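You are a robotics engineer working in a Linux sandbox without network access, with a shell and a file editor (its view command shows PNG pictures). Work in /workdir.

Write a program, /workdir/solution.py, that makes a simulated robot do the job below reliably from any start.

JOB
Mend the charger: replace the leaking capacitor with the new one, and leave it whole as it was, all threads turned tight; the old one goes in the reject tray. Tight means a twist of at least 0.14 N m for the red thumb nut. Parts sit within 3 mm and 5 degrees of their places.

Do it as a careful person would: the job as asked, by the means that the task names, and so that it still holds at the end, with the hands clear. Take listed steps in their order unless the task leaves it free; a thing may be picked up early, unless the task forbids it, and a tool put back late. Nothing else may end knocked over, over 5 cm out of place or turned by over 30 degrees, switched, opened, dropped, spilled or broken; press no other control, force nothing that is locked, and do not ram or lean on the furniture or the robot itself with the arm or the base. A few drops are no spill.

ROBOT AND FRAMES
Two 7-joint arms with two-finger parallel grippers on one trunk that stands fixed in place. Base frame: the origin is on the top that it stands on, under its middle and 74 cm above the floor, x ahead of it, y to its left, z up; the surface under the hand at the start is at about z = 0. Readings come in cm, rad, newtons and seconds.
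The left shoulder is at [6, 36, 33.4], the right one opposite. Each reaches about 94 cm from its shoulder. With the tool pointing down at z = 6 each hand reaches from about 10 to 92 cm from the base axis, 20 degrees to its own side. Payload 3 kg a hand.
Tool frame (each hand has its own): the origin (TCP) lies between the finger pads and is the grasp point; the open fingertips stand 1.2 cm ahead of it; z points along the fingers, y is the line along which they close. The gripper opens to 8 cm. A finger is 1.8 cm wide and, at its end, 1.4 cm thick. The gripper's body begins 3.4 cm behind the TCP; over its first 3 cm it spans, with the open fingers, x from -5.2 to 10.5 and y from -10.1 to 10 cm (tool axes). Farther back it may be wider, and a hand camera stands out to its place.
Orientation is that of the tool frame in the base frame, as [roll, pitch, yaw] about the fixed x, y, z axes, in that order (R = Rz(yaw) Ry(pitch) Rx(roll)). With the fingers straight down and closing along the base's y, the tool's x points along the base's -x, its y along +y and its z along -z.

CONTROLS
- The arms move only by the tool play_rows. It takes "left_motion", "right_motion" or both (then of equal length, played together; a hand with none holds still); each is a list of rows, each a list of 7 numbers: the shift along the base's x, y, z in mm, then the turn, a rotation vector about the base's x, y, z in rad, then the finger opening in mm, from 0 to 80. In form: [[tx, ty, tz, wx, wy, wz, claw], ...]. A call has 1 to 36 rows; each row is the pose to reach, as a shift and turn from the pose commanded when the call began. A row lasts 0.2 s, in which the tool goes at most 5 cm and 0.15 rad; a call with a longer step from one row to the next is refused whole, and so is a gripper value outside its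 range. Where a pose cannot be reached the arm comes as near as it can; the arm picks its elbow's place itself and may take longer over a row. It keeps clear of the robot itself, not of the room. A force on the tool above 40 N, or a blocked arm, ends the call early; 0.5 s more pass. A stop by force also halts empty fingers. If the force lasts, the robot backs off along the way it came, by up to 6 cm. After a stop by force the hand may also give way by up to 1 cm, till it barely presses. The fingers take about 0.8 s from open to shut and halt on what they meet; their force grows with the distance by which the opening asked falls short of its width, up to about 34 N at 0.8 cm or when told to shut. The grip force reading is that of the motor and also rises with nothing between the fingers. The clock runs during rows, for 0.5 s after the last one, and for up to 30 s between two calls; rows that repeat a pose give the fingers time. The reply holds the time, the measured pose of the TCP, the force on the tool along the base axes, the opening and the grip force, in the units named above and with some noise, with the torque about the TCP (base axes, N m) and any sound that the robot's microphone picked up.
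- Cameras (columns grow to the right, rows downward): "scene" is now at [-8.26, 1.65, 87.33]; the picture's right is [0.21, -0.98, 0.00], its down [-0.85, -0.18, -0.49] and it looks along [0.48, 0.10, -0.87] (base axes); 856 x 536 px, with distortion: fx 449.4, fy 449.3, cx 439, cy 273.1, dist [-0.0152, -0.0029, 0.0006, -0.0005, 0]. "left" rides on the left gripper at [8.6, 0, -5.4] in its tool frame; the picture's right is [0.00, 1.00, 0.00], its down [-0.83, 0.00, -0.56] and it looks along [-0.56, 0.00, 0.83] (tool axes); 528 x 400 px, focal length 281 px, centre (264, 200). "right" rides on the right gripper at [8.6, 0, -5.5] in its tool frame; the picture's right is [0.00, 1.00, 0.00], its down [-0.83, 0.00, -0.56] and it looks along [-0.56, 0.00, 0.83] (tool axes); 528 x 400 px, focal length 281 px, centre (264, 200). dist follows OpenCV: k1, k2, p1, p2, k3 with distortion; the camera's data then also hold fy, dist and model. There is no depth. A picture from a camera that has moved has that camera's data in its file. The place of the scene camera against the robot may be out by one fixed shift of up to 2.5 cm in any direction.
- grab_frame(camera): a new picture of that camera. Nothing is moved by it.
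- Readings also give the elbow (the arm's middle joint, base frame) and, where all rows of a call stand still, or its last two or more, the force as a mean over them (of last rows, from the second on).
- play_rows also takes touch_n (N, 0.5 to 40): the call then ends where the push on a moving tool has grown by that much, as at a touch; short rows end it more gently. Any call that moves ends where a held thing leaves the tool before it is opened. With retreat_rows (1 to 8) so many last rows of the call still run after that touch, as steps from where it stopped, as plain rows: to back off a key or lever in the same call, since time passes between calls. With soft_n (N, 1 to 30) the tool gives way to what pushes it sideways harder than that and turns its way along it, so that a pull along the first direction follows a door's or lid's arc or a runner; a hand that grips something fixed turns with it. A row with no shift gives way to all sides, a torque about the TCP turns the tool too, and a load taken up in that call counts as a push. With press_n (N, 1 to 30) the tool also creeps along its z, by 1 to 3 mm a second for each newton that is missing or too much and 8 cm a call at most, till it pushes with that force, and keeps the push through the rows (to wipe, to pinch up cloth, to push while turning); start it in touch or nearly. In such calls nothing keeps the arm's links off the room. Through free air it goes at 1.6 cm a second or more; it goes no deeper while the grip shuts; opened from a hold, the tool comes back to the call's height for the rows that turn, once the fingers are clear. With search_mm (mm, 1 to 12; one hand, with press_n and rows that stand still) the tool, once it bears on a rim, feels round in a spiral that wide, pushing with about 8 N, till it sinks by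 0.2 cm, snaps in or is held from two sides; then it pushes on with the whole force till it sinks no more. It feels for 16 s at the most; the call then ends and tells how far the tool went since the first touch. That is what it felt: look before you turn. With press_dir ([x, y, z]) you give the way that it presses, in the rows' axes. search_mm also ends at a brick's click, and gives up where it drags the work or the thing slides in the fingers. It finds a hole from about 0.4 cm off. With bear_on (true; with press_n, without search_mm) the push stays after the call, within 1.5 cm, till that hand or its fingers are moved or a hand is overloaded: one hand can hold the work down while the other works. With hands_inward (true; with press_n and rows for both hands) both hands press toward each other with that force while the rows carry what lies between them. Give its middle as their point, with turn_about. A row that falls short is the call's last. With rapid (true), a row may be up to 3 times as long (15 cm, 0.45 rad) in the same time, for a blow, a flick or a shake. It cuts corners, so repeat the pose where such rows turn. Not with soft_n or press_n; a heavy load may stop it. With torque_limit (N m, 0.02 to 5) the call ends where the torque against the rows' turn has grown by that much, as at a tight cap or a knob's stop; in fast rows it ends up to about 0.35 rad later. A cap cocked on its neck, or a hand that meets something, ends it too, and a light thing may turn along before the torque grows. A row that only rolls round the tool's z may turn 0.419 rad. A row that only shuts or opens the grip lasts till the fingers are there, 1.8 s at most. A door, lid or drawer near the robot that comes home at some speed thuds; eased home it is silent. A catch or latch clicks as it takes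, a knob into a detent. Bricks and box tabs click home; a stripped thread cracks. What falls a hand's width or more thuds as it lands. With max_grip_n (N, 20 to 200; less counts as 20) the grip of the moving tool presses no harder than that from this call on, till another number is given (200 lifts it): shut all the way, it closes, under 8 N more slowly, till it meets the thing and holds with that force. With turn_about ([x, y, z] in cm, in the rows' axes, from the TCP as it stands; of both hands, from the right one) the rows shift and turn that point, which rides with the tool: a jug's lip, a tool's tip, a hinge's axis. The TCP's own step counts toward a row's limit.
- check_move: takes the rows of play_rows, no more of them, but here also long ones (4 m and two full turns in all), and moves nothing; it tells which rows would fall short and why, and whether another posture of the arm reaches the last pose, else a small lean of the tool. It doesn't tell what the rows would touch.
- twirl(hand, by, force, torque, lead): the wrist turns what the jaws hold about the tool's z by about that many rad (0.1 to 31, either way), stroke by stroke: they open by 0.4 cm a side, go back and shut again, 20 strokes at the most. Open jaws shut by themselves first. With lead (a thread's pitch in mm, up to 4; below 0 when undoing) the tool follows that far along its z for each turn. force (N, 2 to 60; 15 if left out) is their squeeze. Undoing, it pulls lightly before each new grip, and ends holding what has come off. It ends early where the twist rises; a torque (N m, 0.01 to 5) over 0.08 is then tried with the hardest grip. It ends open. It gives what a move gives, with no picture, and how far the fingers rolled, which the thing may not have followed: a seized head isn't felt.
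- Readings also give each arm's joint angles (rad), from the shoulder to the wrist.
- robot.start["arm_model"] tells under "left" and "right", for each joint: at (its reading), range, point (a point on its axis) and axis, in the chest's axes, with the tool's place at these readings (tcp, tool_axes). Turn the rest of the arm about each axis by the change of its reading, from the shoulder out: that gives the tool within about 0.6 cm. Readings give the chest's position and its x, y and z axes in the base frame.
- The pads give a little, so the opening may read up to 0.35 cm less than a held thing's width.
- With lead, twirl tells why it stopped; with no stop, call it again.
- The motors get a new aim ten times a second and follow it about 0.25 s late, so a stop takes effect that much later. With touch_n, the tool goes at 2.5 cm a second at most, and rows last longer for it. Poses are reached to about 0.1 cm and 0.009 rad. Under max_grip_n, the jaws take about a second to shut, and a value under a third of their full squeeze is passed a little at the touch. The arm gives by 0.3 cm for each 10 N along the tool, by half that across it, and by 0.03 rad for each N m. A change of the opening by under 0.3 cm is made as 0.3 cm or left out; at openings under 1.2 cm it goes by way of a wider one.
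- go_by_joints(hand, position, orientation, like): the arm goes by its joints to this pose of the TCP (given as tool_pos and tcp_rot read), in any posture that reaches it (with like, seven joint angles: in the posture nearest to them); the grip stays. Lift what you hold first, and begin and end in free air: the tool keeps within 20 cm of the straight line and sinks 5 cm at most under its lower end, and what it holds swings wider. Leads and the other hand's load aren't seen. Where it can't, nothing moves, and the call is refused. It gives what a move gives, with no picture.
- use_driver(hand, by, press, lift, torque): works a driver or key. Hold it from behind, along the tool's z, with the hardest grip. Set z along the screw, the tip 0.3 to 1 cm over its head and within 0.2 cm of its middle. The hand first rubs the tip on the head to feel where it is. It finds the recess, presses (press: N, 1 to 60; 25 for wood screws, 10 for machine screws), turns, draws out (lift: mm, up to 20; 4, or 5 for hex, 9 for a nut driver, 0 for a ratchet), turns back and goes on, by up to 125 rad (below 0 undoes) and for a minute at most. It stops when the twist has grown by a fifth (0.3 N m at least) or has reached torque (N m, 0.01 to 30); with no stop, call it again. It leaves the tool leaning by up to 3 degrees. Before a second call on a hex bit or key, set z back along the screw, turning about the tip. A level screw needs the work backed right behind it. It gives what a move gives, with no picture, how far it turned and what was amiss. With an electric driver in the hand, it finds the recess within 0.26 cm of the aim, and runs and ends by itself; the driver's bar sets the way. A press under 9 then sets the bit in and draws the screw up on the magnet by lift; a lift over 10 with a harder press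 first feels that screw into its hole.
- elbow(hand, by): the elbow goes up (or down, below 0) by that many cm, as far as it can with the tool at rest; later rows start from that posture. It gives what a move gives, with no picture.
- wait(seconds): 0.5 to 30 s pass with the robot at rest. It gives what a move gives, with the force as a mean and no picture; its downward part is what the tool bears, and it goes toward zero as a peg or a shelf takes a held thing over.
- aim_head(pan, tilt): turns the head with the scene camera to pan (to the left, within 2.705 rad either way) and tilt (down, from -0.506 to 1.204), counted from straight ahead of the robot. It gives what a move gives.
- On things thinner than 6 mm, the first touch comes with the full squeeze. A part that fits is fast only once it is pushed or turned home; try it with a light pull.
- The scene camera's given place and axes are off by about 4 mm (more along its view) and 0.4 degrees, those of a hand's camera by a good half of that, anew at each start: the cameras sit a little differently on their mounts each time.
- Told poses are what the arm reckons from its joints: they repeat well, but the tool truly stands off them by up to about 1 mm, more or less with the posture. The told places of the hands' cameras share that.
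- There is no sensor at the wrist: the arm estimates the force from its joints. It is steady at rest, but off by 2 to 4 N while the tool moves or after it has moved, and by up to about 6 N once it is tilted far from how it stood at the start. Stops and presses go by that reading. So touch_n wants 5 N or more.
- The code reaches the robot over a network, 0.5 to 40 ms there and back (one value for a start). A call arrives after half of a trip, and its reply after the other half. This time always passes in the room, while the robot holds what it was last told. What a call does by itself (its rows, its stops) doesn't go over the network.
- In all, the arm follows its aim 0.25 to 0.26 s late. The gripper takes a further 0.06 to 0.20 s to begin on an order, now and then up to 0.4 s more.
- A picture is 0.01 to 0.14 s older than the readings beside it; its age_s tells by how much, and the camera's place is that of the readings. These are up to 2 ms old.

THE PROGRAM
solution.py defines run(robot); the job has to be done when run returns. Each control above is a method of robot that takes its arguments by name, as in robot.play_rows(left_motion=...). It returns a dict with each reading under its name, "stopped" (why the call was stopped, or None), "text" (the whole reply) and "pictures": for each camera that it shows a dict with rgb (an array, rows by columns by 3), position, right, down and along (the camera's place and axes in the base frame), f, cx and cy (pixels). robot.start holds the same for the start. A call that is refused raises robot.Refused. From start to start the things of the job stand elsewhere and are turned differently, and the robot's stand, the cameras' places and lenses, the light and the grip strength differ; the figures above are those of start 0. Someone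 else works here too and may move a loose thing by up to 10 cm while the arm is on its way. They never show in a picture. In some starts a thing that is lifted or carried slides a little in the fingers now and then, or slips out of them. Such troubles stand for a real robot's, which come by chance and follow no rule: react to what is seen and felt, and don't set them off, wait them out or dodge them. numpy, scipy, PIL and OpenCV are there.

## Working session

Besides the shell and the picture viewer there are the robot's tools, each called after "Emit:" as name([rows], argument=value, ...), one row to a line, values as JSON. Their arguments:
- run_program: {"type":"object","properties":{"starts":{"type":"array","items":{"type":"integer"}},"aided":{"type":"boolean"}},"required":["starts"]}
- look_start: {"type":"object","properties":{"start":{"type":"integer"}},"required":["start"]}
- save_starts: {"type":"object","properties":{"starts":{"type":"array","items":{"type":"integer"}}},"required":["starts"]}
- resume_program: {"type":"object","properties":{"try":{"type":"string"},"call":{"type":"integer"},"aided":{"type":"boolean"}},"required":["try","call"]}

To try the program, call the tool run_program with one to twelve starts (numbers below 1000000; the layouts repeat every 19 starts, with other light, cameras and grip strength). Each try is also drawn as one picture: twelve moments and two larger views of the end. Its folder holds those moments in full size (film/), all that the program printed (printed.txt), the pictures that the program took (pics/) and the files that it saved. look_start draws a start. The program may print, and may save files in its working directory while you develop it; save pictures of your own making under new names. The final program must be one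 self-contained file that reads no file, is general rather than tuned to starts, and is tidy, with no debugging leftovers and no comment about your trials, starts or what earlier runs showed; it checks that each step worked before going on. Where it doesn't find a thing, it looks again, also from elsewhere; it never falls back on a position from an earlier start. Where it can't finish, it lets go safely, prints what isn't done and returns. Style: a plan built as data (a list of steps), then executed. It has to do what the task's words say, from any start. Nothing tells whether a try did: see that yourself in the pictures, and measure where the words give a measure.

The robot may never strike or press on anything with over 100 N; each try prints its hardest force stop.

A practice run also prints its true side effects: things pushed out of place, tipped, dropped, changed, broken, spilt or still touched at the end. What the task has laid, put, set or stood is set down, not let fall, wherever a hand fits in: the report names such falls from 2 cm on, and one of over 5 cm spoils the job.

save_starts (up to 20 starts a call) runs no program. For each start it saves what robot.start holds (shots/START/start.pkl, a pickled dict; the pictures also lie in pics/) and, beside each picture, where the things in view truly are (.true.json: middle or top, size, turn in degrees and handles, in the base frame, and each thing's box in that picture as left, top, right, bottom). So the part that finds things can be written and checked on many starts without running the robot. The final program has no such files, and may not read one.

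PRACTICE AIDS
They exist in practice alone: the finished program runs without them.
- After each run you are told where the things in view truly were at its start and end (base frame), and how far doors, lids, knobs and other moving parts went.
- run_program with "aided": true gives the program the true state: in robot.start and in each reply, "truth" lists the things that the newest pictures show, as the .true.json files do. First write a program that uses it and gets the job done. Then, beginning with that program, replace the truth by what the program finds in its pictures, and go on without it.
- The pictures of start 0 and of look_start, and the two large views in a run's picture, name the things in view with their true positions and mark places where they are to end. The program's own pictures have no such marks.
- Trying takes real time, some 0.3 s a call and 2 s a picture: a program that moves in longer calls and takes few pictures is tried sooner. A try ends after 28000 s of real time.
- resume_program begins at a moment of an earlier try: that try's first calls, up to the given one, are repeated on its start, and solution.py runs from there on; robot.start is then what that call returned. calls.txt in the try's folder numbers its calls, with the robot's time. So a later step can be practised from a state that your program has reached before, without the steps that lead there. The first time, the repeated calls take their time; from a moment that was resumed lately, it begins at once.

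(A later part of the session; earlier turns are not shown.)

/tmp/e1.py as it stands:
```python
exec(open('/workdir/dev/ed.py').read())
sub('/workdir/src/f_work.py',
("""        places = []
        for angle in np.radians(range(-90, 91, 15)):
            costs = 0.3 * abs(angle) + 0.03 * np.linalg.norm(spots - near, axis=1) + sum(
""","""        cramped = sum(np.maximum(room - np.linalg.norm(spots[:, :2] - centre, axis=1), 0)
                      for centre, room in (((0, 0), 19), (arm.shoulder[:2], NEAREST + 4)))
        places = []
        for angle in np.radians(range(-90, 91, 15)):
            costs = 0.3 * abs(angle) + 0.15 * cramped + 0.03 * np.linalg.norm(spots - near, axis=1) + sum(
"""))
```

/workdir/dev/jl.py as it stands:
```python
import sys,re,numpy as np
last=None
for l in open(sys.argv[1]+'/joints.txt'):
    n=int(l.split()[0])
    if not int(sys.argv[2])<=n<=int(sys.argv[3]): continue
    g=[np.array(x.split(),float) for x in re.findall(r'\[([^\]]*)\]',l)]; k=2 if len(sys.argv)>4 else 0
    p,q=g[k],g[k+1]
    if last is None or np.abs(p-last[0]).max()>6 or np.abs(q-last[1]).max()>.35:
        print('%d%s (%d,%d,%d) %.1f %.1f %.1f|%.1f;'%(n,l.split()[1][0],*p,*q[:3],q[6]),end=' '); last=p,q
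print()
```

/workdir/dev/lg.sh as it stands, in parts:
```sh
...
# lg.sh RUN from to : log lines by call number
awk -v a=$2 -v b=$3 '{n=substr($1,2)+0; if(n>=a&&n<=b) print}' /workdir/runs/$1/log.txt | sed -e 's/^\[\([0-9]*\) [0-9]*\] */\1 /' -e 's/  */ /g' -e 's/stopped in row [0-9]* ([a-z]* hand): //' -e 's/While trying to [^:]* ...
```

```bash
cd /workdir && sed -i "s#'/workdir/src/f_work.py'#'src/f_work.py'#" /tmp/e1.py && python3 /tmp/e1.py && ./build.sh full.py && timeout 550 python3 dev/pk.py 2>&1 | tail -45
```

```text
0 nu 28,-9,90 c0.0 | nu 30,-14,90 c0.0 | gu 14,13,90 c0.0 | sl 22,10,30 c0.3 | sl 37,-11,90 c0.0 | bo 14,-8,90 c1.4 | ca 21,-8,0 c0.2 5.9s
1 nu 17,2,90 c0.7 | nu 25,0,135 c0.6 | gu 28,-14,15 c0.6 | sl 25,-6,45 c0.5 | sl 12,2,165 c1.4 | bo 28,-14,15^ c1.5 | ca 12,-13,-15 c0.3 3.5s
2 nu 17,15,90 c0.0 | nu 17,20,90 c0.0 | gu 17,-5,90 c0.5 | sl 32,-1,90 c0.2 | sl 33,-13,90 c0.0 | bo 23,24,105 c1.1 | ca 25,0,0 c0.2 6.1s
3 nu 32,-13,90 c0.8 | nu 12,-5,120 c1.3 | gu 20,-5,60 c0.5 | sl 25,-8,150 c0.9 | sl 23,30,135 c0.9 | bo 20,-5,60^ c1.7 | ca 25,-15,0 c0.2 3.0s
4 nu 21,6,45 c0.7 | nu 29,8,90 c0.6 | gu 19,-10,165 c2.7 | sl 15,6,90 c1.2 | sl 12,3,60 c2.4 | bo 19,-10,165^ c1.5 | ca 30,-15,0 c2.8 3.3s
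5 nu 28,-15,105 c0.6 | nu 21,-12,30 c1.5 | gu 15,2,180 c2.5 | sl 20,-3,90 c0.6 | sl 28,4,90 c1.3 | bo 15,2,180^ c1.5 | ca 14,-18,-90 c0.8 3.3s
6 nu 28,-12,90 c0.0 | nu 24,1,30 c0.6 | gu 12,15,60 c0.4 | sl 16,-6,90 c0.4 | sl 19,9,45 c0.5 | bo 12,15,60^ c1.5 | ca 21,-12,0 c0.3 4.7s
7 nu 17,17,90 c0.0 | nu 34,-13,90 c0.0 | gu 20,-3,90 c0.0 | sl 20,23,120 c0.2 | sl 12,14,75 c0.3 | bo 20,-3,90^ c1.5 | ca 28,-8,0 c0.2 5.6s
8 nu 19,9,75 c0.4 | nu 18,15,30 c0.8 | gu 23,-8,165 c0.4 | sl 14,7,75 c0.8 | sl 36,-10,90 c0.6 | bo 23,-8,165^ c1.5 | ca 12,-13,-15 c0.3 4.6s
9 nu 25,13,90 c0.0 | nu 30,-3,90 c0.0 | gu 17,8,90 c0.1 | sl 37,-4,90 c0.0 | sl 18,-5,90 c0.0 | bo 17,8,90^ c1.5 | ca 18,-14,0 c0.3 6.4s
10 nu 12,18,105 c0.1 | nu 12,8,75 c1.0 | gu 23,-13,150 c1.8 | sl 22,3,90 c0.7 | sl 26,-5,150 c0.8 | bo 23,-13,150^ c1.5 | ca 12,-18,-75 c1.1 4.4s
11 nu 17,17,90 c0.0 | nu 32,-14,90 c0.0 | gu 26,-4,90 c0.2 | sl 19,1,90 c0.2 | sl 20,23,120 c0.2 | bo 26,-4,90^ c1.5 | ca 17,-9,0 c0.1 6.4s
12 nu 15,13,90 c0.0 | nu 15,18,90 c0.0 | gu 22,8,90 c0.0 | sl 28,-7,90 c0.0 | sl 28,-12,90 c0.0 | bo 22,8,90^ c1.5 | ca 20,-6,0 c0.0 7.3s
13 nu 33,-4,90 c0.0 | nu 12,9,75 c0.8 | gu 17,-2,105 c0.5 | sl 23,11,105 c0.4 | sl 23,6,90 c0.3 | bo 17,-2,105^ c1.5 | ca 26,-6,0 c0.3 5.1s
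14 nu 26,-7,90 c0.0 | nu 28,-12,90 c0.0 | gu 18,12,90 c0.0 | sl 19,-8,90 c0.3 | sl 32,-17,75 c0.1 | bo 18,12,90^ c1.5 | ca 14,-13,-15 c0.4 6.8s
15 nu 17,10,90 c0.0 | nu 16,15,90 c0.0 | gu 26,-10,90 c0.1 | sl 34,-12,90 c0.0 | sl 22,12,30 c0.3 | bo 26,-10,90^ c1.5 | ca 18,-6,0 c0.1 6.5s
16 nu 19,1,150 c0.9 | nu 24,-9,90 c1.1 | gu 16,-7,120 c1.0 | sl 31,-9,90 c0.7 | sl 20,6,30 c1.0 | bo 16,-7,120^ c1.5 | ca 29,-14,0 c0.6 3.3s
17 nu 27,-3,90 c0.3 | nu 32,-16,90 c0.0 | gu 18,17,90 c0.0 | sl 31,-9,30 c0.4 | sl 30,1,90 c0.4 | bo 18,17,90^ c1.5 | ca 19,-5,0 c0.3 6.9s
18 nu 28,-12,90 c0.0 | nu 12,17,90 c0.2 | gu 17,10,60 c0.4 | sl 21,-7,90 c0.1 | sl 36,-8,90 c0.0 | bo 17,10,60^ c1.5 | ca 18,-13,0 c0.4 6.8s
```

Emit:
run_program(starts=[42,44,60,61,66,67,68,69,71,72,73,74], aided=true)

```text
start 42: the program ran to its end; ended at 1426 s after 602 calls; force stops 0; side effects: none; picture: runs/046_start42/film.png
truly, at the start (base frame, cm): regulator board middle [22.8, 20.0, 7.9], turned -90.0 degrees; slotted guard middle [22.8, 20.0, 9.5], turned -90.0 degrees; new capacitor middle [15.2, -2.1, 1.5], turned 16.0 degrees; red thumb nut middle [22.8, 25.8, 10.9], turned -90.0 degrees; red thumb nut middle [22.8, 14.2, 10.9], turned -90.0 degrees; reject tray top [29.2, -1.9, 0.4], turned 74.0 degrees; charger leaflet middle [49.5, 22.4, 13.3], turned -80.0 degrees; charger middle [26.0, 20.0, 5.6], turned -90.0 degrees; reject tray middle [29.2, -1.9, 1.4], turned -106.0 degrees
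truly, at the end (base frame, cm): regulator board middle [22.8, 20.0, 7.9], turned -90.0 degrees; slotted guard middle [22.7, 19.9, 9.4], turned -89.0 degrees; new capacitor middle [22.7, 19.9, 4.2], turned 92.0 degrees; red thumb nut middle [22.7, 25.7, 10.9], turned 95.0 degrees; red thumb nut middle [22.7, 14.1, 10.9], turned 74.0 degrees; leaking capacitor middle [29.9, -2.1, 1.9], turned 81.0 degrees; reject tray top [29.2, -1.9, 0.4], turned 74.0 degrees; wiring chart middle [54.9, -43.0, 13.3], turned -90.0 degrees
379 While trying to put the second sleeve back: the second sleeve met no seat.
602 The charger is mended.

start 44: the program ran to its end; ended at 1345 s after 580 calls; force stops 0; side effects: none; picture: runs/046_start44/film.png
truly, at the start (base frame, cm): regulator board middle [27.8, 15.0, 7.9], turned -90.0 degrees; slotted guard middle [27.8, 15.0, 9.5], turned -90.0 degrees; new capacitor middle [26.6, 30.3, 1.5], turned 42.0 degrees; red thumb nut middle [27.8, 20.8, 10.9], turned -90.0 degrees; red thumb nut middle [27.8, 9.2, 10.9], turned -90.0 degrees; leaking capacitor middle [27.8, 15.0, 4.2], turned -90.0 degrees; reject tray top [33.1, -2.4, 0.4], turned 77.0 degrees; charger leaflet middle [51.6, 6.3, 13.3], turned -90.0 degrees; reject tray middle [33.1, -2.4, 1.4], turned -103.0 degrees; charger middle [31.0, 15.0, 5.6], turned -90.0 degrees; red plug middle [31.3, -26.2, 0.7], turned -20.0 degrees; yellow plug middle [27.6, -23.4, 0.7], turned -20.0 degrees; capacitor holder middle [15.5, 2.7, 0.6], turned -126.0 degrees; black plug middle [23.7, -24.2, 0.7], turned -20.0 degrees
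truly, at the end (base frame, cm): regulator board middle [27.7, 15.0, 7.9], turned -90.0 degrees; slotted guard middle [27.7, 15.0, 9.4], turned -90.0 degrees; new capacitor middle [27.7, 14.9, 4.2], turned 89.0 degrees; red thumb nut middle [27.7, 20.8, 10.9], turned -167.0 degrees; red thumb nut middle [27.7, 9.2, 10.9], turned -171.0 degrees; leaking capacitor middle [32.6, -2.8, 1.9], turned -90.0 degrees; reject tray top [33.1, -2.4, 0.4], turned 77.0 degrees; wiring chart middle [59.9, -48.0, 13.3], turned -90.0 degrees; red plug middle [31.3, -26.2, 0.7], turned -20.0 degrees; yellow plug middle [27.6, -23.4, 0.7], turned -20.0 degrees; black plug middle [23.7, -24.2, 0.7], turned -20.0 degrees; white plug middle [20.0, -25.4, 0.7], turned -20.0 degrees
580 The charger is mended.

start 60: the program ran to its end; ended at 1430 s after 681 calls; force stops 0; side effects: none; picture: runs/046_start60/film.png
truly, at the start (base frame, cm): regulator board middle [22.8, 15.0, 7.9], turned -90.0 degrees; slotted guard middle [22.8, 15.0, 9.5], turned -90.0 degrees; new capacitor middle [12.1, 14.3, 1.5], turned -30.0 degrees; red thumb nut middle [22.8, 20.8, 10.9], turned -90.0 degrees; red thumb nut middle [22.8, 9.2, 10.9], turned -90.0 degrees; leaking capacitor middle [22.8, 15.0, 4.2], turned -90.0 degrees; reject tray top [32.5, -3.2, 0.4], turned 92.0 degrees; charger leaflet middle [52.4, 20.7, 13.3], turned -88.0 degrees; reject tray middle [32.5, -3.2, 1.4], turned -88.0 degrees; charger middle [26.0, 15.0, 5.6], turned -90.0 degrees
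truly, at the end (base frame, cm): regulator board middle [22.7, 15.0, 7.9], turned -90.0 degrees; slotted guard middle [22.7, 15.0, 9.4], turned -90.0 degrees; new capacitor middle [22.7, 14.8, 4.2], turned 90.0 degrees; red thumb nut middle [22.7, 20.7, 10.9], turned 94.0 degrees; red thumb nut middle [22.7, 9.1, 10.9], turned 93.0 degrees; leaking capacitor middle [32.0, -3.9, 1.9], turned -82.0 degrees; reject tray top [32.5, -3.2, 0.4], turned 92.0 degrees; wiring chart middle [54.9, -48.0, 13.3], turned -90.0 degrees; red plug middle [26.3, -26.2, 0.7], turned -20.0 degrees
275 While trying to plug in the new capacitor: the new capacitor is not where it was.
354 While trying to plug in the new capacitor: the left hand cannot reach [ 12. -16.   6.].
681 The charger is mended.

start 61: the program ran to its end; ended at 1272 s after 548 calls; force stops 0; side effects: none; picture: runs/046_start61/film.png
truly, at the start (base frame, cm): regulator board middle [22.8, 20.0, 7.9], turned -90.0 degrees; slotted guard middle [22.8, 20.0, 9.5], turned -90.0 degrees; new capacitor middle [15.2, -2.1, 1.5], turned 16.0 degrees; red thumb nut middle [22.8, 25.8, 10.9], turned -90.0 degrees; red thumb nut middle [22.8, 14.2, 10.9], turned -90.0 degrees; leaking capacitor middle [22.8, 20.0, 4.2], turned -90.0 degrees; reject tray top [29.2, -1.9, 0.4], turned 74.0 degrees; charger leaflet middle [49.5, 22.4, 13.3], turned -81.0 degrees; reject tray middle [29.2, -1.9, 1.4], turned -106.0 degrees
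truly, at the end (base frame, cm): regulator board middle [22.8, 20.1, 7.9], turned -90.0 degrees; slotted guard middle [22.8, 20.1, 9.4], turned -91.0 degrees; new capacitor middle [22.8, 20.0, 4.2], turned 89.0 degrees; red thumb nut middle [22.8, 25.8, 10.9], turned 87.0 degrees; red thumb nut middle [22.7, 14.2, 10.9], turned 97.0 degrees; leaking capacitor middle [27.9, -2.4, 1.9], turned -5.0 degrees; reject tray top [29.2, -1.9, 0.4], turned 74.0 degrees; wiring chart middle [54.9, -43.0, 13.3], turned -90.0 degrees
548 The charger is mended.

start 66: the program ran to its end; ended at 1289 s after 562 calls; force stops 0; side effects: none; picture: runs/046_start66/film.png
truly, at the start (base frame, cm): regulator board middle [32.8, 25.0, 7.9], turned -90.0 degrees; spacer sleeve middle [32.8, 30.8, 8.5], turned -90.0 degrees; slotted guard middle [32.8, 25.0, 9.5], turned -90.0 degrees; new capacitor middle [20.2, 21.4, 1.5], turned 86.0 degrees; red thumb nut middle [32.8, 30.8, 10.9], turned -90.0 degrees; red thumb nut middle [32.8, 19.2, 10.9], turned -90.0 degrees; leaking capacitor middle [32.8, 25.0, 4.2], turned -90.0 degrees; reject tray top [39.5, 6.7, 0.4], turned 72.0 degrees; charger leaflet middle [61.2, 26.4, 13.3], turned -93.0 degrees; reject tray middle [39.5, 6.7, 1.4], turned -108.0 degrees; charger middle [36.0, 25.0, 5.6], turned -90.0 degrees; capacitor holder middle [28.5, 4.9, 0.6], turned -78.0 degrees; red plug middle [36.3, -16.2, 0.7], turned -20.0 degrees; yellow plug middle [32.6, -13.4, 0.7], turned -20.0 degrees
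truly, at the end (base frame, cm): regulator board middle [32.7, 25.1, 7.9], turned -90.0 degrees; slotted guard middle [32.7, 25.0, 9.4], turned -90.0 degrees; new capacitor middle [32.7, 25.0, 4.2], turned 90.0 degrees; red thumb nut middle [32.8, 30.8, 10.9], turned 61.0 degrees; red thumb nut middle [32.7, 19.2, 10.9], turned 64.0 degrees; leaking capacitor middle [40.2, 7.3, 1.9], turned -5.0 degrees; reject tray top [39.5, 6.7, 0.4], turned 72.0 degrees; wiring chart middle [64.9, -38.0, 13.3], turned -90.0 degrees
562 The charger is mended.

start 67: the program ran to its end; ended at 1337 s after 609 calls; force stops 0; side effects: none; picture: runs/046_start67/film.png
truly, at the start (base frame, cm): regulator board middle [27.8, 15.0, 7.9], turned -90.0 degrees; slotted guard middle [27.8, 15.0, 9.5], turned -90.0 degrees; new capacitor middle [17.9, 13.3, 1.5], turned 37.0 degrees; red thumb nut middle [27.8, 20.8, 10.9], turned -90.0 degrees; red thumb nut middle [27.8, 9.2, 10.9], turned -90.0 degrees; leaking capacitor middle [27.8, 15.0, 4.2], turned -90.0 degrees; reject tray top [34.0, -5.5, 0.4], turned 86.0 degrees; charger leaflet middle [54.3, 11.9, 13.3], turned -95.0 degrees; reject tray middle [34.0, -5.5, 1.4], turned -94.0 degrees; charger middle [31.0, 15.0, 5.6], turned -90.0 degrees; red plug middle [31.3, -26.2, 0.7], turned -20.0 degrees
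truly, at the end (base frame, cm): regulator board middle [27.7, 15.1, 7.9], turned -90.0 degrees; slotted guard middle [27.8, 15.1, 9.4], turned -90.0 degrees; new capacitor middle [27.7, 15.0, 4.2], turned 90.0 degrees; red thumb nut middle [27.7, 20.8, 10.9], turned 82.0 degrees; red thumb nut middle [27.7, 9.2, 10.9], turned 77.0 degrees; leaking capacitor middle [33.1, -4.9, 1.9], turned -84.0 degrees; reject tray top [34.0, -5.5, 0.4], turned 86.0 degrees; wiring chart middle [59.9, -48.0, 13.3], turned -90.0 degrees; red plug middle [31.3, -26.2, 0.7], turned -20.0 degrees; yellow plug middle [27.6, -23.4, 0.7], turned -20.0 degrees; black plug middle [23.7, -24.2, 0.7], turned -20.0 degrees; white plug middle [20.0, -25.4, 0.7], turned -20.0 degrees
296 While trying to plug in the new capacitor: the new capacitor is not where it was.
609 The charger is mended.

start 68: the program ran to its end; ended at 1389 s after 611 calls; force stops 0; side effects: none; picture: runs/046_start68/film.png
truly, at the start (base frame, cm): regulator board middle [32.8, 15.0, 7.9], turned -90.0 degrees; slotted guard middle [32.8, 15.0, 9.5], turned -90.0 degrees; new capacitor middle [11.5, 0.7, 1.5], turned 174.0 degrees; red thumb nut middle [32.8, 20.8, 10.9], turned -90.0 degrees; red thumb nut middle [32.8, 9.2, 10.9], turned -90.0 degrees; leaking capacitor middle [32.8, 15.0, 4.2], turned -90.0 degrees; reject tray top [38.2, -5.0, 0.4], turned 86.0 degrees; charger leaflet middle [58.7, 7.9, 13.3], turned -91.0 degrees; charger middle [36.0, 15.0, 5.6], turned -90.0 degrees; reject tray middle [38.2, -5.0, 1.4], turned -94.0 degrees
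truly, at the end (base frame, cm): regulator board middle [32.6, 15.0, 7.9], turned -90.0 degrees; slotted guard middle [32.6, 15.0, 9.4], turned -90.0 degrees; new capacitor middle [32.6, 15.0, 4.2], turned 90.0 degrees; red thumb nut middle [32.6, 20.8, 10.9], turned 76.0 degrees; red thumb nut middle [32.5, 9.2, 10.9], turned 70.0 degrees; leaking capacitor middle [37.4, -5.2, 1.9], turned -79.0 degrees; reject tray top [38.2, -5.0, 0.4], turned 86.0 degrees; wiring chart middle [64.9, -48.0, 13.3], turned -90.0 degrees; red plug middle [36.3, -26.2, 0.7], turned -20.0 degrees; white plug middle [25.0, -25.4, 0.7], turned -20.0 degrees; black plug middle [28.7, -24.2, 0.7], turned -20.0 degrees; yellow plug middle [32.6, -23.4, 0.7], turned -20.0 degrees
272 While trying to plug in the new capacitor: the fingers met something on their way to the new capacitor.
611 The charger is mended.

start 69: the program ran to its end; ended at 1312 s after 574 calls; force stops 0; side effects: none; picture: runs/046_start69/film.png
truly, at the start (base frame, cm): regulator board middle [32.8, 20.0, 7.9], turned -90.0 degrees; slotted guard middle [32.8, 20.0, 9.5], turned -90.0 degrees; new capacitor middle [23.8, 24.5, 1.5], turned -41.0 degrees; red thumb nut middle [32.8, 25.8, 10.9], turned -90.0 degrees; red thumb nut middle [32.8, 14.2, 10.9], turned -90.0 degrees; leaking capacitor middle [32.8, 20.0, 4.2], turned -90.0 degrees; reject tray top [43.1, -0.6, 0.4], turned 95.0 degrees; charger leaflet middle [61.9, 18.5, 13.3], turned -86.0 degrees; reject tray middle [43.1, -0.6, 1.4], turned -85.0 degrees; capacitor holder middle [30.6, -0.7, 0.6], turned -75.0 degrees; charger middle [36.0, 20.0, 5.6], turned -90.0 degrees; red plug middle [36.3, -21.2, 0.7],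 turned -20.0 degrees; yellow plug middle [32.6, -18.4, 0.7], turned -20.0 degrees
truly, at the end (base frame, cm): regulator board middle [32.6, 20.0, 7.9], turned -90.0 degrees; spacer sleeve middle [32.6, 25.8, 8.5], turned -88.0 degrees; slotted guard middle [32.6, 19.9, 9.4], turned -89.0 degrees; new capacitor middle [32.7, 19.9, 4.2], turned 92.0 degrees; red thumb nut middle [32.6, 25.7, 10.9], turned 75.0 degrees; red thumb nut middle [32.7, 14.1, 10.9], turned 69.0 degrees; leaking capacitor middle [42.4, 0.3, 1.9], turned -75.0 degrees; reject tray top [43.1, -0.6, 0.4], turned 95.0 degrees; wiring chart middle [64.9, -43.0, 13.3], turned -90.0 degrees
574 The charger is mended.

start 71: the program ran to its end; ended at 1272 s after 549 calls; force stops 0; side effects: none; picture: runs/046_start71/film.png
truly, at the start (base frame, cm): regulator board middle [32.8, 15.0, 7.9], turned -90.0 degrees; slotted guard middle [32.8, 15.0, 9.5], turned -90.0 degrees; new capacitor middle [17.6, -0.6, 1.5], turned 77.0 degrees; red thumb nut middle [32.8, 20.8, 10.9], turned -90.0 degrees; red thumb nut middle [32.8, 9.2, 10.9], turned -90.0 degrees; leaking capacitor middle [32.8, 15.0, 4.2], turned -90.0 degrees; reject tray top [39.7, -8.2, 0.4], turned 112.0 degrees; charger leaflet middle [57.8, 15.6, 13.3], turned -89.0 degrees; reject tray middle [39.7, -8.2, 1.4], turned -68.0 degrees; charger middle [36.0, 15.0, 5.6], turned -90.0 degrees; red plug middle [36.3, -26.2, 0.7], turned -20.0 degrees; capacitor holder middle [28.4, 0.1, 0.6], turned -88.0 degrees; yellow plug middle [32.6, -23.4, 0.7], turned -20.0 degrees
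truly, at the end (base frame, cm): regulator board middle [32.7, 15.1, 7.9], turned -90.0 degrees; spacer sleeve middle [32.8, 20.9, 8.5], turned -92.0 degrees; slotted guard middle [32.8, 15.1, 9.4], turned -90.0 degrees; new capacitor middle [32.7, 14.9, 4.2], turned 90.0 degrees; red thumb nut middle [32.8, 20.8, 10.9], turned 74.0 degrees; red thumb nut middle [32.7, 9.2, 10.9], turned 28.0 degrees; leaking capacitor middle [39.2, -8.6, 1.9], turned -50.0 degrees; reject tray top [39.7, -8.2, 0.4], turned 112.0 degrees; wiring chart middle [64.9, -48.0, 13.3], turned -90.0 degrees; red plug middle [36.3, -26.2, 0.7], turned -20.0 degrees; white plug middle [25.0, -25.4, 0.7], turned -20.0 degrees; black plug middle [28.7, -24.2, 0.7], turned -20.0 degrees; yellow plug middle [32.6, -23.4, 0.7], turned -20.0 degrees
549 The charger is mended.

start 72: the program ran to its end; ended at 1301 s after 574 calls; force stops 0; side effects: none; picture: runs/046_start72/film.png
truly, at the start (base frame, cm): regulator board middle [32.8, 15.0, 7.9], turned -90.0 degrees; slotted guard middle [32.8, 15.0, 9.5], turned -90.0 degrees; new capacitor middle [22.9, 23.0, 1.5], turned 166.0 degrees; red thumb nut middle [32.8, 20.8, 10.9], turned -90.0 degrees; red thumb nut middle [32.8, 9.2, 10.9], turned -90.0 degrees; leaking capacitor middle [32.8, 15.0, 4.2], turned -90.0 degrees; reject tray top [39.6, -2.9, 0.4], turned 90.0 degrees; charger leaflet middle [59.6, 20.4, 13.3], turned -83.0 degrees; reject tray middle [39.6, -2.9, 1.4], turned -90.0 degrees
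truly, at the end (base frame, cm): regulator board middle [32.8, 15.0, 7.9], turned -90.0 degrees; spacer sleeve middle [32.7, 9.2, 8.5], turned -88.0 degrees; slotted guard middle [32.8, 15.1, 9.4], turned -90.0 degrees; new capacitor middle [32.8, 15.0, 4.2], turned 90.0 degrees; red thumb nut middle [32.8, 20.8, 10.9], turned 80.0 degrees; red thumb nut middle [32.7, 9.2, 10.9], turned 15.0 degrees; leaking capacitor middle [40.6, -2.1, 1.9], turned 10.0 degrees; reject tray top [39.6, -2.9, 0.4], turned 90.0 degrees; wiring chart middle [64.9, -48.0, 13.3], turned -90.0 degrees; red plug middle [36.3, -26.2, 0.7], turned -20.0 degrees; white plug middle [25.0, -25.4, 0.7], turned -20.0 degrees; black plug middle [28.7, -24.2, 0.7], turned -20.0 degrees; yellow plug middle [32.6, -23.4, 0.7], turned -20.0 degrees
574 The charger is mended.

start 73: the program ran to its end; ended at 1596 s after 737 calls; force stops 0; side effects: none; picture: runs/046_start73/film.png
truly, at the start (base frame, cm): regulator board middle [22.8, 20.0, 7.9], turned -90.0 degrees; slotted guard middle [22.8, 20.0, 9.5], turned -90.0 degrees; new capacitor middle [11.3, 17.3, 1.5], turned -106.0 degrees; red thumb nut middle [22.8, 25.8, 10.9], turned -90.0 degrees; red thumb nut middle [22.8, 14.2, 10.9], turned -90.0 degrees; reject tray top [27.9, -0.5, 0.4], turned 86.0 degrees; charger leaflet middle [46.4, 26.0, 13.3], turned -87.0 degrees; reject tray middle [27.9, -0.5, 1.4], turned -94.0 degrees
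truly, at the end (base frame, cm): regulator board middle [22.7, 20.1, 7.9], turned -90.0 degrees; slotted guard middle [22.8, 20.1, 9.4], turned -90.0 degrees; new capacitor middle [22.8, 20.0, 4.2], turned 89.0 degrees; red thumb nut middle [22.7, 25.8, 10.9], turned -158.0 degrees; red thumb nut middle [22.7, 14.2, 10.9], turned 89.0 degrees; leaking capacitor middle [26.5, -0.4, 1.9], turned 27.0 degrees; reject tray top [27.9, -0.5, 0.4], turned 86.0 degrees; wiring chart middle [54.9, -43.0, 13.3], turned -90.0 degrees
280 While trying to plug in the new capacitor: the new capacitor slipped out of the fingers.
361 While trying to plug in the new capacitor: the blades of the new capacitor were not seen.
410 While trying to plug in the new capacitor: the right hand cannot reach [49. -6. 37.].
737 The charger is mended.

start 74: the program ran to its end; ended at 1258 s after 547 calls; force stops 0; side effects: none; picture: runs/046_start74/film.png
truly, at the start (base frame, cm): regulator board middle [32.8, 15.0, 7.9], turned -90.0 degrees; slotted guard middle [32.8, 15.0, 9.5], turned -90.0 degrees; new capacitor middle [24.1, -9.1, 1.5], turned 48.0 degrees; red thumb nut middle [32.8, 20.8, 10.9], turned -90.0 degrees; red thumb nut middle [32.8, 9.2, 10.9], turned -90.0 degrees; leaking capacitor middle [32.8, 15.0, 4.2], turned -90.0 degrees; reject tray top [39.2, -6.0, 0.4], turned 101.0 degrees; charger leaflet middle [60.6, 20.9, 13.3], turned -97.0 degrees; wiring chart middle [64.9, -48.0, 13.3], turned -90.0 degrees; charger middle [36.0, 15.0, 5.6], turned -90.0 degrees; reject tray middle [39.2, -6.0, 1.4], turned -79.0 degrees
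truly, at the end (base frame, cm): regulator board middle [32.7, 15.0, 7.9], turned -90.0 degrees; slotted guard middle [32.7, 15.0, 9.4], turned -90.0 degrees; new capacitor middle [32.7, 15.0, 4.2], turned 90.0 degrees; red thumb nut middle [32.7, 20.7, 10.9], turned 78.0 degrees; red thumb nut middle [32.8, 9.1, 10.9], turned 29.0 degrees; leaking capacitor middle [39.9, -5.0, 1.9], turned 20.0 degrees; reject tray top [39.2, -6.0, 0.4], turned 101.0 degrees; wiring chart middle [64.9, -48.0, 13.3], turned -90.0 degrees; red plug middle [36.3, -26.2, 0.7], turned -20.0 degrees; white plug middle [25.0, -25.4, 0.7], turned -20.0 degrees; black plug middle [28.7, -24.2, 0.7], turned -20.0 degrees; yellow plug middle [32.6, -23.4, 0.7], turned -20.0 degrees
547 The charger is mended.
```

```bash
cd /workdir && cp -r src /tmp/src_046 && grep -H "wring" runs/046_*/log.txt | sed 's#runs/046_##; s#/log.txt##' | awk '{printf "%s %s %s | ", $1,$4,$NF} NR%4==0{print ""}'; echo; grep -h "wring" runs/046_start7[124]/log.txt | cut -c1-250; cat dev/lg.sh; ls runs/046_start42 | head -20
```

```text
start42:[537 0.41 0.07 | start42:[596 0.32 0.07 | start44:[513 0.43 0.07 | start44:[574 0.46 -0.01 | 
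start60:[612 0.27 0.02 | start60:[675 0.29 0.07 | start61:[483 0.46 0.07 | start61:[542 0.49 0.06 | 
start66:[496 0.33 -0.05 | start66:[556 0.44 0.01 | start67:[541 0.41 -0.05 | start67:[603 0.29 -0.02 | 
start68:[514 0.39 -0.00 | start68:[575 0.20 0.04 | start68:[605 0.31 -0.01 | start69:[508 0.24 0.12 | 
start69:[568 0.46 0.00 | start71:[484 0.34 0.03 | start71:[543 0.35 0.04 | start72:[506 0.36 -0.05 | 
start72:[568 0.43 -0.10 | start73:[671 0.37 0.04 | start73:[731 0.42 0.02 | start74:[481 0.33 -0.07 | 
start74:[541 0.36 -0.06 | 
[484 1053]    wring 0.34 0.13/1.96 0.14/1.96 0.12/1.96 0.31/1.96 0.32/1.96 0.40/1.96 0.40/2.00 0.22/2.00 0.33/2.04 0.16/2.08 0.12/2.08 -0.02/2.08 0.02/2.08 -0.01/2.04 -0.08/2.00 -0.05/1.96 idle 0.03
[543 1263]    wring 0.35 -0.22/2.00 0.20/2.00 0.14/2.00 0.28/2.00 0.32/2.00 0.42/2.00 0.43/2.00 0.23/2.00 0.35/2.04 0.30/2.08 0.24/2.08 0.06/2.08 0.05/2.08 0.03/2.04 -0.11/2.00 -0.13/1.96 idle 0.04
[506 1078]    wring 0.36 0.17/1.99 -0.04/1.99 0.16/1.99 0.28/1.99 0.25/1.99 0.41/2.01 0.22/2.06 0.22/2.08 0.20/2.11 0.08/2.11 0.11/2.11 0.06/2.08 -0.13/2.06 -0.17/2.01 0.16/1.99 0.43/1.99 idle -0.05
[568 1291]    wring 0.43 -0.03/2.10 0.04/2.08 0.01/2.07 -0.11/2.02 -0.24/1.98 0.01/1.96 0.22/1.96 0.12/1.98 0.35/1.98 0.41/1.98 0.25/2.01 0.24/2.06 0.35/2.08 0.12/2.10 0.01/2.10 -0.07/2.08 idle -0.10
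[481 1049]    wring 0.33 0.14/1.98 0.19/1.98 0.20/1.98 0.15/1.98 0.26/1.98 0.23/1.98 0.29/2.00 0.15/2.05 0.22/2.09 0.15/2.09 0.00/2.09 0.01/2.09 0.05/2.07 -0.02/2.02 -0.17/1.98 0.25/1.98 idle -0.07
[541 1249]    wring 0.36 -0.05/2.05 -0.15/2.00 0.12/1.98 0.29/1.98 0.24/1.98 0.35/1.98 0.29/1.98 0.19/2.00 0.34/2.07 0.28/2.09 0.23/2.09 0.04/2.09 -0.14/2.09 -0.01/2.07 -0.13/2.00 -0.08/1.98 idle -0.06
#!/bin/bash
# lg.sh RUN from to : log lines by call number
awk -v a=$2 -v b=$3 '{n=substr($1,2)+0; if(n>=a&&n<=b) print}' /workdir/runs/$1/log.txt | sed -e 's/^\[\([0-9]*\) [0-9]*\] */\1 /' -e 's/  */ /g' -e 's/stopped in row [0-9]* ([a-z]* hand): //' -e 's/While trying to [^:]*: //' -e 's/ tilt0.0//' -e 's/out of reach, approached as far as the arm can/OOR/' | cut -c1-${4:-170}
calls.txt
film
film.png
joints.txt
log.txt
pics
printed.txt
s00.pkl
s01.pkl
s02.pkl
s03.pkl
s04.pkl
s05.pkl
s06.pkl
s07.pkl
s08.pkl
s09.pkl
s10.pkl
s11.pkl
s12.pkl
```

```bash
cd /workdir && dev/lg.sh 046_start42 345 430 190
```

```text
346 gauge hold[ 0.13 -0.06 1.81] rot[0.1 0.3 0.1] s0.73 [22.96 19.84 14.49] yaw90.2 tilt0.2 err[ 0.16 -0.06 -0.01] true -90.0/0
346 confirm charger d[ 0.12 -0.08 0. ] dyaw-0.5 s0.73
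350 play_rows z8.49 F [-1.6, 1.7, -1.1] gap 2.96 TOUCH 
350 slide_home board left -0.02 F[-1.6 1.7 -1.1]
352 STEP 14 put the second sleeve back j [0.5 0.6 0.8 0.1]
354 elbow z11.51 F [-0.6, 1.6, -2.1] gap 4.45 right hand OOR: row 1 
357 find charger [26.14 19.92 5.6 ] yaw90.1 err[ 0.24 -0.08 -0. ] true -90.0/0
361 find second sleeve [21.18 -4.07 1.6 ] yaw-0.9 err[ 0.08 -0.07 0. ] true 180.0/0
362 choose_grasp right fit it w1.4 [21.2 -4.1 2.2] yaw-1 lean-0 awk0.0
366 confirm second sleeve d[ 0.03 -0. 0. ] dyaw-1.1 s0.94
369 take hold[0.02 0. 2.15] rot[ 0. -0. 0.2] gap1.46
371 elbow z18.02 F [-0.8, 1.3, -1.3] gap 1.46 right hand OOR: row 1 
374 gauge hold[ 0.03 -0.06 2.31] rot[ 0. -0. -0.] s0.66 [22.97 25.66 14.77] yaw89.7 tilt0.4 err[ 0.07 0.06 -0.13] true -88.0/0
374 confirm charger d[-0.06 -0.02 0. ] dyaw0.0 s0.58
379 *** the second sleeve met no seat.
382 choose_place [18.9 0. 2.3] yaw90 lean0 tilt0 rest0
386 play_rows z2.17 F [-0.9, 1.6, -0.4] gap 1.46 TOUCH 
389 set_down second sleeve s0.99 [19.01 -0.22 1.6 ] yaw88.8 err[ 0.11 -0.12 0. ] true -87.0/0
393 find charger [26.14 19.92 5.6 ] yaw90.1 err[ 0.24 -0.08 -0. ] true -90.0/0
397 find second sleeve [19.02 -0.21 1.6 ] yaw88.8 err[ 0.12 -0.11 0. ] true -87.0/0
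398 choose_grasp right fit it w1.4 [19. -0.2 2.2] yaw89 lean-0 awk0.0
402 confirm second sleeve d[ 0. -0.05 0. ] dyaw-0.4 s0.99
407 take hold[-0.07 0. 2.23] rot[-0. -0.4 0. ] gap1.46
411 gauge hold[-0.08 -0.05 2.27] rot[ 0. -0.4 0. ] s0.71 [23. 25.72 14.81] yaw89.9 tilt0.1 err[ 0.1 -0.18 0.01] true -85.0/0
411 confirm charger d[-0.05 -0.01 0. ] dyaw0.0 s0.60
414 play_rows z9.11 F [-1.8, 1.2, 0.6] gap 1.46 TOUCH 
414 slide_home second sleeve left -0.02 F[-1.8 1.2 0.6]
416 STEP 15 put the first sleeve back j [0.8 0.6 0.6 0. ]
418 elbow z12.08 F [-1.2, 2.5, -2.9] gap 2.96 right hand OOR: row 1 
421 find charger [26.13 19.92 5.6 ] yaw90.1 err[ 0.23 -0.08 -0. ] true -90.0/0
425 find first sleeve [15.06 4.99 1.6 ] yaw74.5 err[ 0.06 -0.11 0. ] true -105.0/0
426 choose_grasp right fit it w1.4 [15.1 5. 2.2] yaw74 lean-0 awk0.0
430 confirm first sleeve d[-0.01 -0.02 0. ] dyaw0.4 s0.96
```

```bash
cd /workdir && sed -n '374,382p' runs/046_start42/calls.txt | cut -c1-250; grep -E "^(37[4-9]|38[0-2]) " runs/046_start42/joints.txt | cut -c1-120; echo; dev/lg.sh 046_start60 262 420 170
```

```text
374 803.1 s grab_frame
375 804.8 s play_rows
376 805.8 s play_rows
377 806.7 s play_rows
378 814.5 s play_rows
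379 815.8 s play_rows
380 819.1 s play_rows
381 820.2 s play_rows
382 820.8 s check_move
375 play_ [23. 26. 14.] [ 0.9  0.6  0.4  1.9 -0.3  0.8 -0.1] [-26.  74.  29.] [-2.2 -0.1 -0.1  2.3 -0.   0.9  0. ]
376 play_ [23. 26. 14.] [ 0.9  0.6  0.4  1.9 -0.3  0.8 -0.1] [-26.  74.  29.] [-2.2 -0.1 -0.1  2.3 -0.   0.9  0. ]
377 play_ [23. 26. 14.] [ 0.9  0.6  0.4  1.9 -0.3  0.8 -0.1] [-26.  74.  29.] [-2.2 -0.1 -0.1  2.3 -0.   0.9  0. ]
378 play_ [23. 26.  9.] [ 0.9  0.7  0.4  1.8 -0.4  0.7 -0. ] [-26.  74.  29.] [-2.2 -0.1 -0.1  2.3 -0.   0.9  0. ]
379 play_ [23. 26.  9.] [ 0.9  0.7  0.4  1.8 -0.4  0.7 -0. ] [-26.  74.  29.] [-2.2 -0.1 -0.1  2.3 -0.   0.9  0. ]
380 play_ [23. 26. 13.] [ 0.9  0.6  0.4  1.9 -0.3  0.8 -0.1] [-26.  74.  29.] [-2.2 -0.1 -0.1  2.3 -0.   0.9  0. ]
381 play_ [23. 26. 18.] [ 0.9  0.5  0.5  1.8 -0.3  0.9 -0.1] [-26.  74.  29.] [-2.2 -0.1 -0.1  2.3 -0.   0.9  0. ]

263 elbow z18.06 F [0.0, -1.4, 0.3] gap 4.37 right hand OOR: row 1 
266 find charger [26.02 14.93 5.6 ] yaw90.5 err[ 0.02 -0.07 0. ] true -90.0/0
270 find new capacitor [11.98 14.41 1.5 ] yaw-51.4 tilt90.0 err[-0.12 0.11 0. ] true -30.0/90
271 choose_grasp right move it w4.6 [12.2 14.2 1.7] yaw-120 lean-0 awk0.0
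275 *** the new capacitor is not where it was.
280 find charger [26. 14.94 5.6 ] yaw90.4 err[ 0. -0.06 -0. ] true -90.0/0
300 examine new capacitor at [ 8. 23. 2.] s0.68/m65/t90/z0.0 s0.67/m62/t90/z0.0 s0.65/m62/t90/z0.0 n24 2s [ 7.66 22.87 1.5 ] yaw60.4 tilt90.0 err[0.26 0.07 0. ] true 151.
300 find new capacitor [ 7.66 22.87 1.5 ] yaw60.4 tilt90.0 err[0.26 0.07 0. ] true 151.0/90
301 choose_grasp right move it w2.9 [ 6.8 21.4 1.8] yaw60 lean-25 awk24.5
303 elbow z18.01 F [1.5, -1.4, 0.1] gap 4.37 right hand OOR: row 1 
306 confirm new capacitor d[-0. -0.06 0. ] dyaw1.4 s0.82
309 take hold[0.24 0. 0.15] rot[ 0. -65. -0.] gap2.88
323 choose_place [ 12. -15.5 1.7] yaw-90 lean-25 tilt90 rest90
329 play_rows z2.11 F [-0.2, -0.4, 1.1] gap 2.88 TOUCH 
336 find new capacitor [ 12.15 -17.24 1.5 ] yaw1.4 tilt90.0 err[ 0.15 -0.14 0. ] true 1.0/90
336 set_down new capacitor s0.23 [ 12.15 -17.24 1.5 ] yaw1.4 tilt90.0 err[ 0.15 -0.14 0. ] true 1.0/90
338 elbow z18.01 F [-0.5, -1.1, -0.8] gap 4.37 right hand OOR: row 1 
341 find new capacitor [ 12.11 -17.25 1.5 ] yaw2.0 tilt90.0 err[ 0.11 -0.15 0. ] true 1.0/90
350 choose_grasp left pass it over w2.9 [ 12.1 -16.3 1.7] yaw-88 lean-0 awk0.0
354 play_rows z27.90 F [-0.2, 0.7, 1.0] gap 4.4 left hand OOR: row 20 (row 20: the arm would meet the other arm; short by 2.2 cm and 0.0 rad) 
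354 *** the left hand cannot reach [ 12. -16. 6.].
366 find charger [26.04 14.92 5.6 ] yaw90.4 err[ 0.04 -0.08 -0. ] true -90.0/0
370 find new capacitor [ 12.13 -17.29 1.5 ] yaw-177.7 tilt90.0 err[ 0.13 -0.19 0. ] true 1.0/90
371 choose_grasp right move it w2.9 [ 12.1 -16.9 1.8] yaw92 lean25 awk0.0
375 confirm new capacitor d[0.09 0.02 0. ] dyaw-1.5 s0.67
380 take hold[-1.14 -0. -0.33] rot[50.3 50.3 79.4] gap2.88
383 choose_place [ 26.7 -16.7 1.7] yaw135 lean25 tilt90 rest90
384 elbow z18.04 F [0.4, -1.7, -1.6] gap 2.88 right hand OOR: row 1 
388 play_rows z1.70 F [-0.2, 0.9, 1.9] gap 2.88 TOUCH 
395 find new capacitor [ 27.25 -17.26 1.5 ] yaw-44.8 tilt90.0 err[ 0.35 -0.36 0. ] true 45.0/90
395 set_down new capacitor s0.70 [ 27.25 -17.26 1.5 ] yaw-44.8 tilt90.0 err[ 0.35 -0.36 0. ] true 45.0/90
399 find new capacitor [ 27.21 -17.21 1.5 ] yaw-45.4 tilt90.0 err[ 0.31 -0.31 0. ] true 45.0/90
408 choose_grasp left pass it over w2.9 [ 26.3 -16.3 1.7] yaw-45 lean-0 awk0.0
412 confirm new capacitor d[0.01 0.18 0. ] dyaw-0.8 s0.60
415 take hold[ 0.75 -0. 0.17] rot[ -0.3 -90. 0.3] gap2.88
420 gauge_blades left hold[0.72 0.14 0.23] spin-10.5 [38.09 -1.08 28.74] yaw-104.7 tilt44.9 err[ 0.09 -0.28 0.24] true 75.0/45
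```

```bash
cd /workdir && dev/lg.sh 046_start68 250 330 170; echo; dev/lg.sh 046_start73 255 480 170
```

```text
250 confirm reject tray d[ 0.06 -0.09 0. ] dyaw0.1 s0.64
252 play_rows z4.65 F [1.4, 0.4, 0.7] gap 2.88 TOUCH 
258 find reject tray [38.06 -5.01 1.4 ] yaw85.7 err[-0.14 -0.01 -0. ] true -94.0/0
258 STEP 11 gather what has gone astray j [ 1.2 -0.1 -0.5 -0.8]
258 STEP 12 plug in the new capacitor j [ 1.2 -0.1 -0.5 -0.8]
262 find charger [35.75 15.02 5.6 ] yaw90.0 err[-0.15 0.02 0. ] true -90.0/0
266 find new capacitor [11.42 0.64 1.5 ] yaw140.7 tilt90.0 err[-0.08 -0.06 0. ] true 174.0/90
267 choose_grasp right move it w2.9 [11.3 0.7 1.7] yaw174 lean-0 awk0.0
271 confirm new capacitor d[ 0.04 -0.1 0. ] dyaw1.4 s0.88
272 play_rows z5.44 F [2.0, 0.8, 0.7] gap 4.39 stops so far: 1 | the arm was blocked (arm near the robot's body) 
272 *** the fingers met something on their way to the new capacitor.
277 find charger [35.75 15. 5.6 ] yaw89.9 err[-0.15 0. 0. ] true -90.0/0
281 find new capacitor [11.44 0.65 1.5 ] yaw140.2 tilt90.0 err[-0.06 -0.05 0. ] true 174.0/90
282 choose_grasp right move it w2.9 [12.9 0.5 1.7] yaw174 lean-0 awk0.0
286 confirm new capacitor d[ 0. -0.14 0. ] dyaw2.0 s0.79
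289 take hold[-3.15 -0. 0.22] rot[-0. 90.1 -0. ] gap2.88
292 choose_place [ 39.5 -18.6 1.7] yaw-165 lean0 tilt90 rest90
296 play_rows z1.71 F [1.0, 0.7, 1.6] gap 2.88 stops so far: 1 | TOUCH 
299 set_down new capacitor s0.53 [ 38.09 -18.57 1.5 ] yaw104.2 tilt90.0 err[-0.01 0.03 0. ] true 104.0/90
303 find new capacitor [ 38.01 -18.56 1.5 ] yaw103.6 tilt90.0 err[-0.09 0.04 -0. ] true 104.0/90
312 choose_grasp left pass it over w2.9 [ 37. -18.9 1.7] yaw14 lean-0 awk0.0
316 confirm new capacitor d[-0. -0.01 0. ] dyaw2.3 s0.38
319 take hold[0.72 0. 0.18] rot[-35.1 -84.8 35.2] gap2.90
324 gauge_blades left hold[0.75 0.02 0.18] spin171.3 [38.02 -1.04 28.72] yaw77.8 tilt45.2 err[ 0.02 -0.14 0.12] true 76.0/45
330 take hold[ 0. -0. 3.59] rot[ 0. -0. -33.8] gap2.90

256 play_rows z4.68 F [-0.4, -1.4, 1.8] gap 2.87 TOUCH 
262 find reject tray [27.96 -0.55 1.4 ] yaw86.2 err[ 0.06 -0.05 -0. ] true -94.0/0
262 STEP 11 gather what has gone astray j [ 0.8 -0.2 0.2 -0.6]
262 STEP 12 plug in the new capacitor j [ 0.8 -0.2 0.2 -0.6]
266 find charger [26.08 20.05 5.6 ] yaw89.9 err[ 0.08 0.05 -0. ] true -90.0/0
270 find new capacitor [11.49 17.4 1.5 ] yaw-131.1 tilt90.0 err[0.19 0.1 0. ] true -106.0/90
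271 choose_grasp right move it w2.9 [11.4 17.2 1.7] yaw74 lean-0 awk0.0
275 confirm new capacitor d[-0.02 -0.05 0. ] dyaw0.3 s0.70
278 take hold[1.53 0. 0.24] rot[-127.2 -0.1 127.2] gap2.86
280 play_rows z17.74 F [-0.5, -0.6, -1.5] gap 1.97 heard: thud | the held thing left the tool 
280 *** the new capacitor slipped out of the fingers.
284 find charger [26.06 20.02 5.6 ] yaw90.0 err[ 0.06 0.02 -0. ] true -90.0/0
296 examine new capacitor at [15. 17. 2.] s0.83/m89/t90/z0.0 s0.82/m88/t90/z0.0 s0.77/m82/t90/z0.0 n24 2s [15.19 16.66 1.5 ] yaw61.8 tilt90.0 err[0.29 0.16 0. ] true 150.
296 find new capacitor [15.19 16.66 1.5 ] yaw61.8 tilt90.0 err[0.29 0.16 0. ] true 150.0/90
297 choose_grasp right move it w2.9 [14.4 15.2 1.8] yaw62 lean-25 awk0.0
301 confirm new capacitor d[0.01 0.09 0. ] dyaw0.2 s0.47
304 take hold[0.3 0. 0.12] rot[ 0. -65. -0.] gap2.88
311 choose_place [ 29. -14. 1.7] yaw-45 lean-25 tilt90 rest90
316 play_rows z1.73 F [0.5, -0.2, -0.1] gap 2.87 TOUCH 
320 elbow z4.42 F [1.8, -1.5, -0.3] gap 4.37 right hand OOR: row 1 
328 find new capacitor [ 30.17 -15.39 1.5 ] yaw44.2 tilt90.0 err[ 0.37 -0.29 0. ] true 45.0/90
328 set_down new capacitor s0.67 [ 30.17 -15.39 1.5 ] yaw44.2 tilt90.0 err[ 0.37 -0.29 0. ] true 45.0/90
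332 find new capacitor [ 30.13 -15.34 1.5 ] yaw44.8 tilt90.0 err[ 0.33 -0.24 0. ] true 45.0/90
341 choose_grasp left pass it over w2.9 [ 29.2 -14.5 1.7] yaw-45 lean-0 awk0.0
345 confirm new capacitor d[0.1 0.04 0. ] dyaw-0.4 s0.51
348 take hold[ 0.71 -0. 0.23] rot[-69.2 -69.6 69. ] gap2.86
353 gauge_blades left hold[0.82 0.1 0.11] spin-147.6 [38.08 -0.95 28.72] yaw132.1 tilt45.7 err[ 0.18 -0.05 0.22] true -45.0/48
358 take hold[-0.02 0. 3.58] rot[-0.1 -0.2 32.4] gap2.87
359 play_rows z28.01 F [1.0, 1.9, -2.1] gap 4.34 heard: thud | the held thing left the tool 
361 *** the blades of the new capacitor were not seen.
372 find charger [26.08 20.04 5.6 ] yaw89.9 err[ 0.08 0.04 -0. ] true -90.0/0
388 examine new capacitor at [ 38. -10. 3.] s0.65/m59/t180/z0.0 s0.64/m56/t180/z0.0 s0.70/m52/t178/z-0.1 n24 2s [38.5 -9.45 2.34] yaw-152.9 tilt180.0 err[ 0.1 -0.05 -0.06
388 find new capacitor [38.5 -9.45 2.34] yaw-152.9 tilt180.0 err[ 0.1 -0.05 -0.06] true 60.0/180
389 choose_grasp right move it w2.9 [38.5 -9.5 3.3] yaw117 lean45 awk0.0
393 confirm new capacitor d[0.07 0.04 0. ] dyaw0.7 s0.59
396 take hold[ 0.5 -0. -0.5] rot[100.7 101. 41.7] gap2.89
399 choose_place [ 28. -14. 2.5] yaw-0 lean-25 tilt110 rest90
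403 play_rows z2.45 F [0.4, -0.8, 0.1] gap 2.89 TOUCH 
406 set_down new capacitor s0.22 [ 29.09 -13.93 1.5 ] yaw88.5 tilt90.0 err[ 0.09 -0.03 -0. ] true -91.0/90
407 elbow z5.11 F [1.3, 1.3, -0.4] gap 4.39 right hand OOR: row 1 
410 play_rows z24.09 F [1.2, -0.7, 0.5] gap 4.39 right hand OOR: row 7 (row 7: joint 5, 6 at its end (1 is at the shoulder); short by 3.4 cm and 0.0 rad) 
410 *** the right hand cannot reach [49. -6. 37.].
446 find charger [26.44 20.28 5.6 ] yaw90.1 err[ 0.44 0.28 -0. ] true -90.0/0
452 find new capacitor [ 29.09 -13.91 1.5 ] yaw89.6 tilt90.0 err[ 0.09 -0.01 0. ] true -91.0/90
461 choose_grasp left pass it over w2.9 [ 28.2 -13.9 1.7] yaw-0 lean-0 awk0.0
465 confirm new capacitor d[-0.02 0.12 0. ] dyaw-1.2 s0.60
470 take hold[ 0.79 -0. 0.25] rot[-35.1 -85.2 35. ] gap2.86
475 gauge_blades left hold[0.83 0.11 0.28] spin55.6 [38.11 -1.02 28.64] yaw-25.7 tilt44.5 err[ 0.11 -0.22 0.24] true 155.0/45
480 take hold[ 0.01 -0. 3.59] rot[ -0.1 0. -144.1] gap2.87
```

```bash
cd /workdir && python3 dev/jl.py runs/046_start73 396 462 | cut -c1-130
```

```text
396p (39,-9,3) 0.5 0.5 0.4|-0.3; 398p (39,-9,18) 0.4 0.1 0.5|-0.6; 401p (28,-14,7) -0.2 -1.3 2.0|0.0; 407e (27,-14,5) -1.0 -0.6 2.
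```

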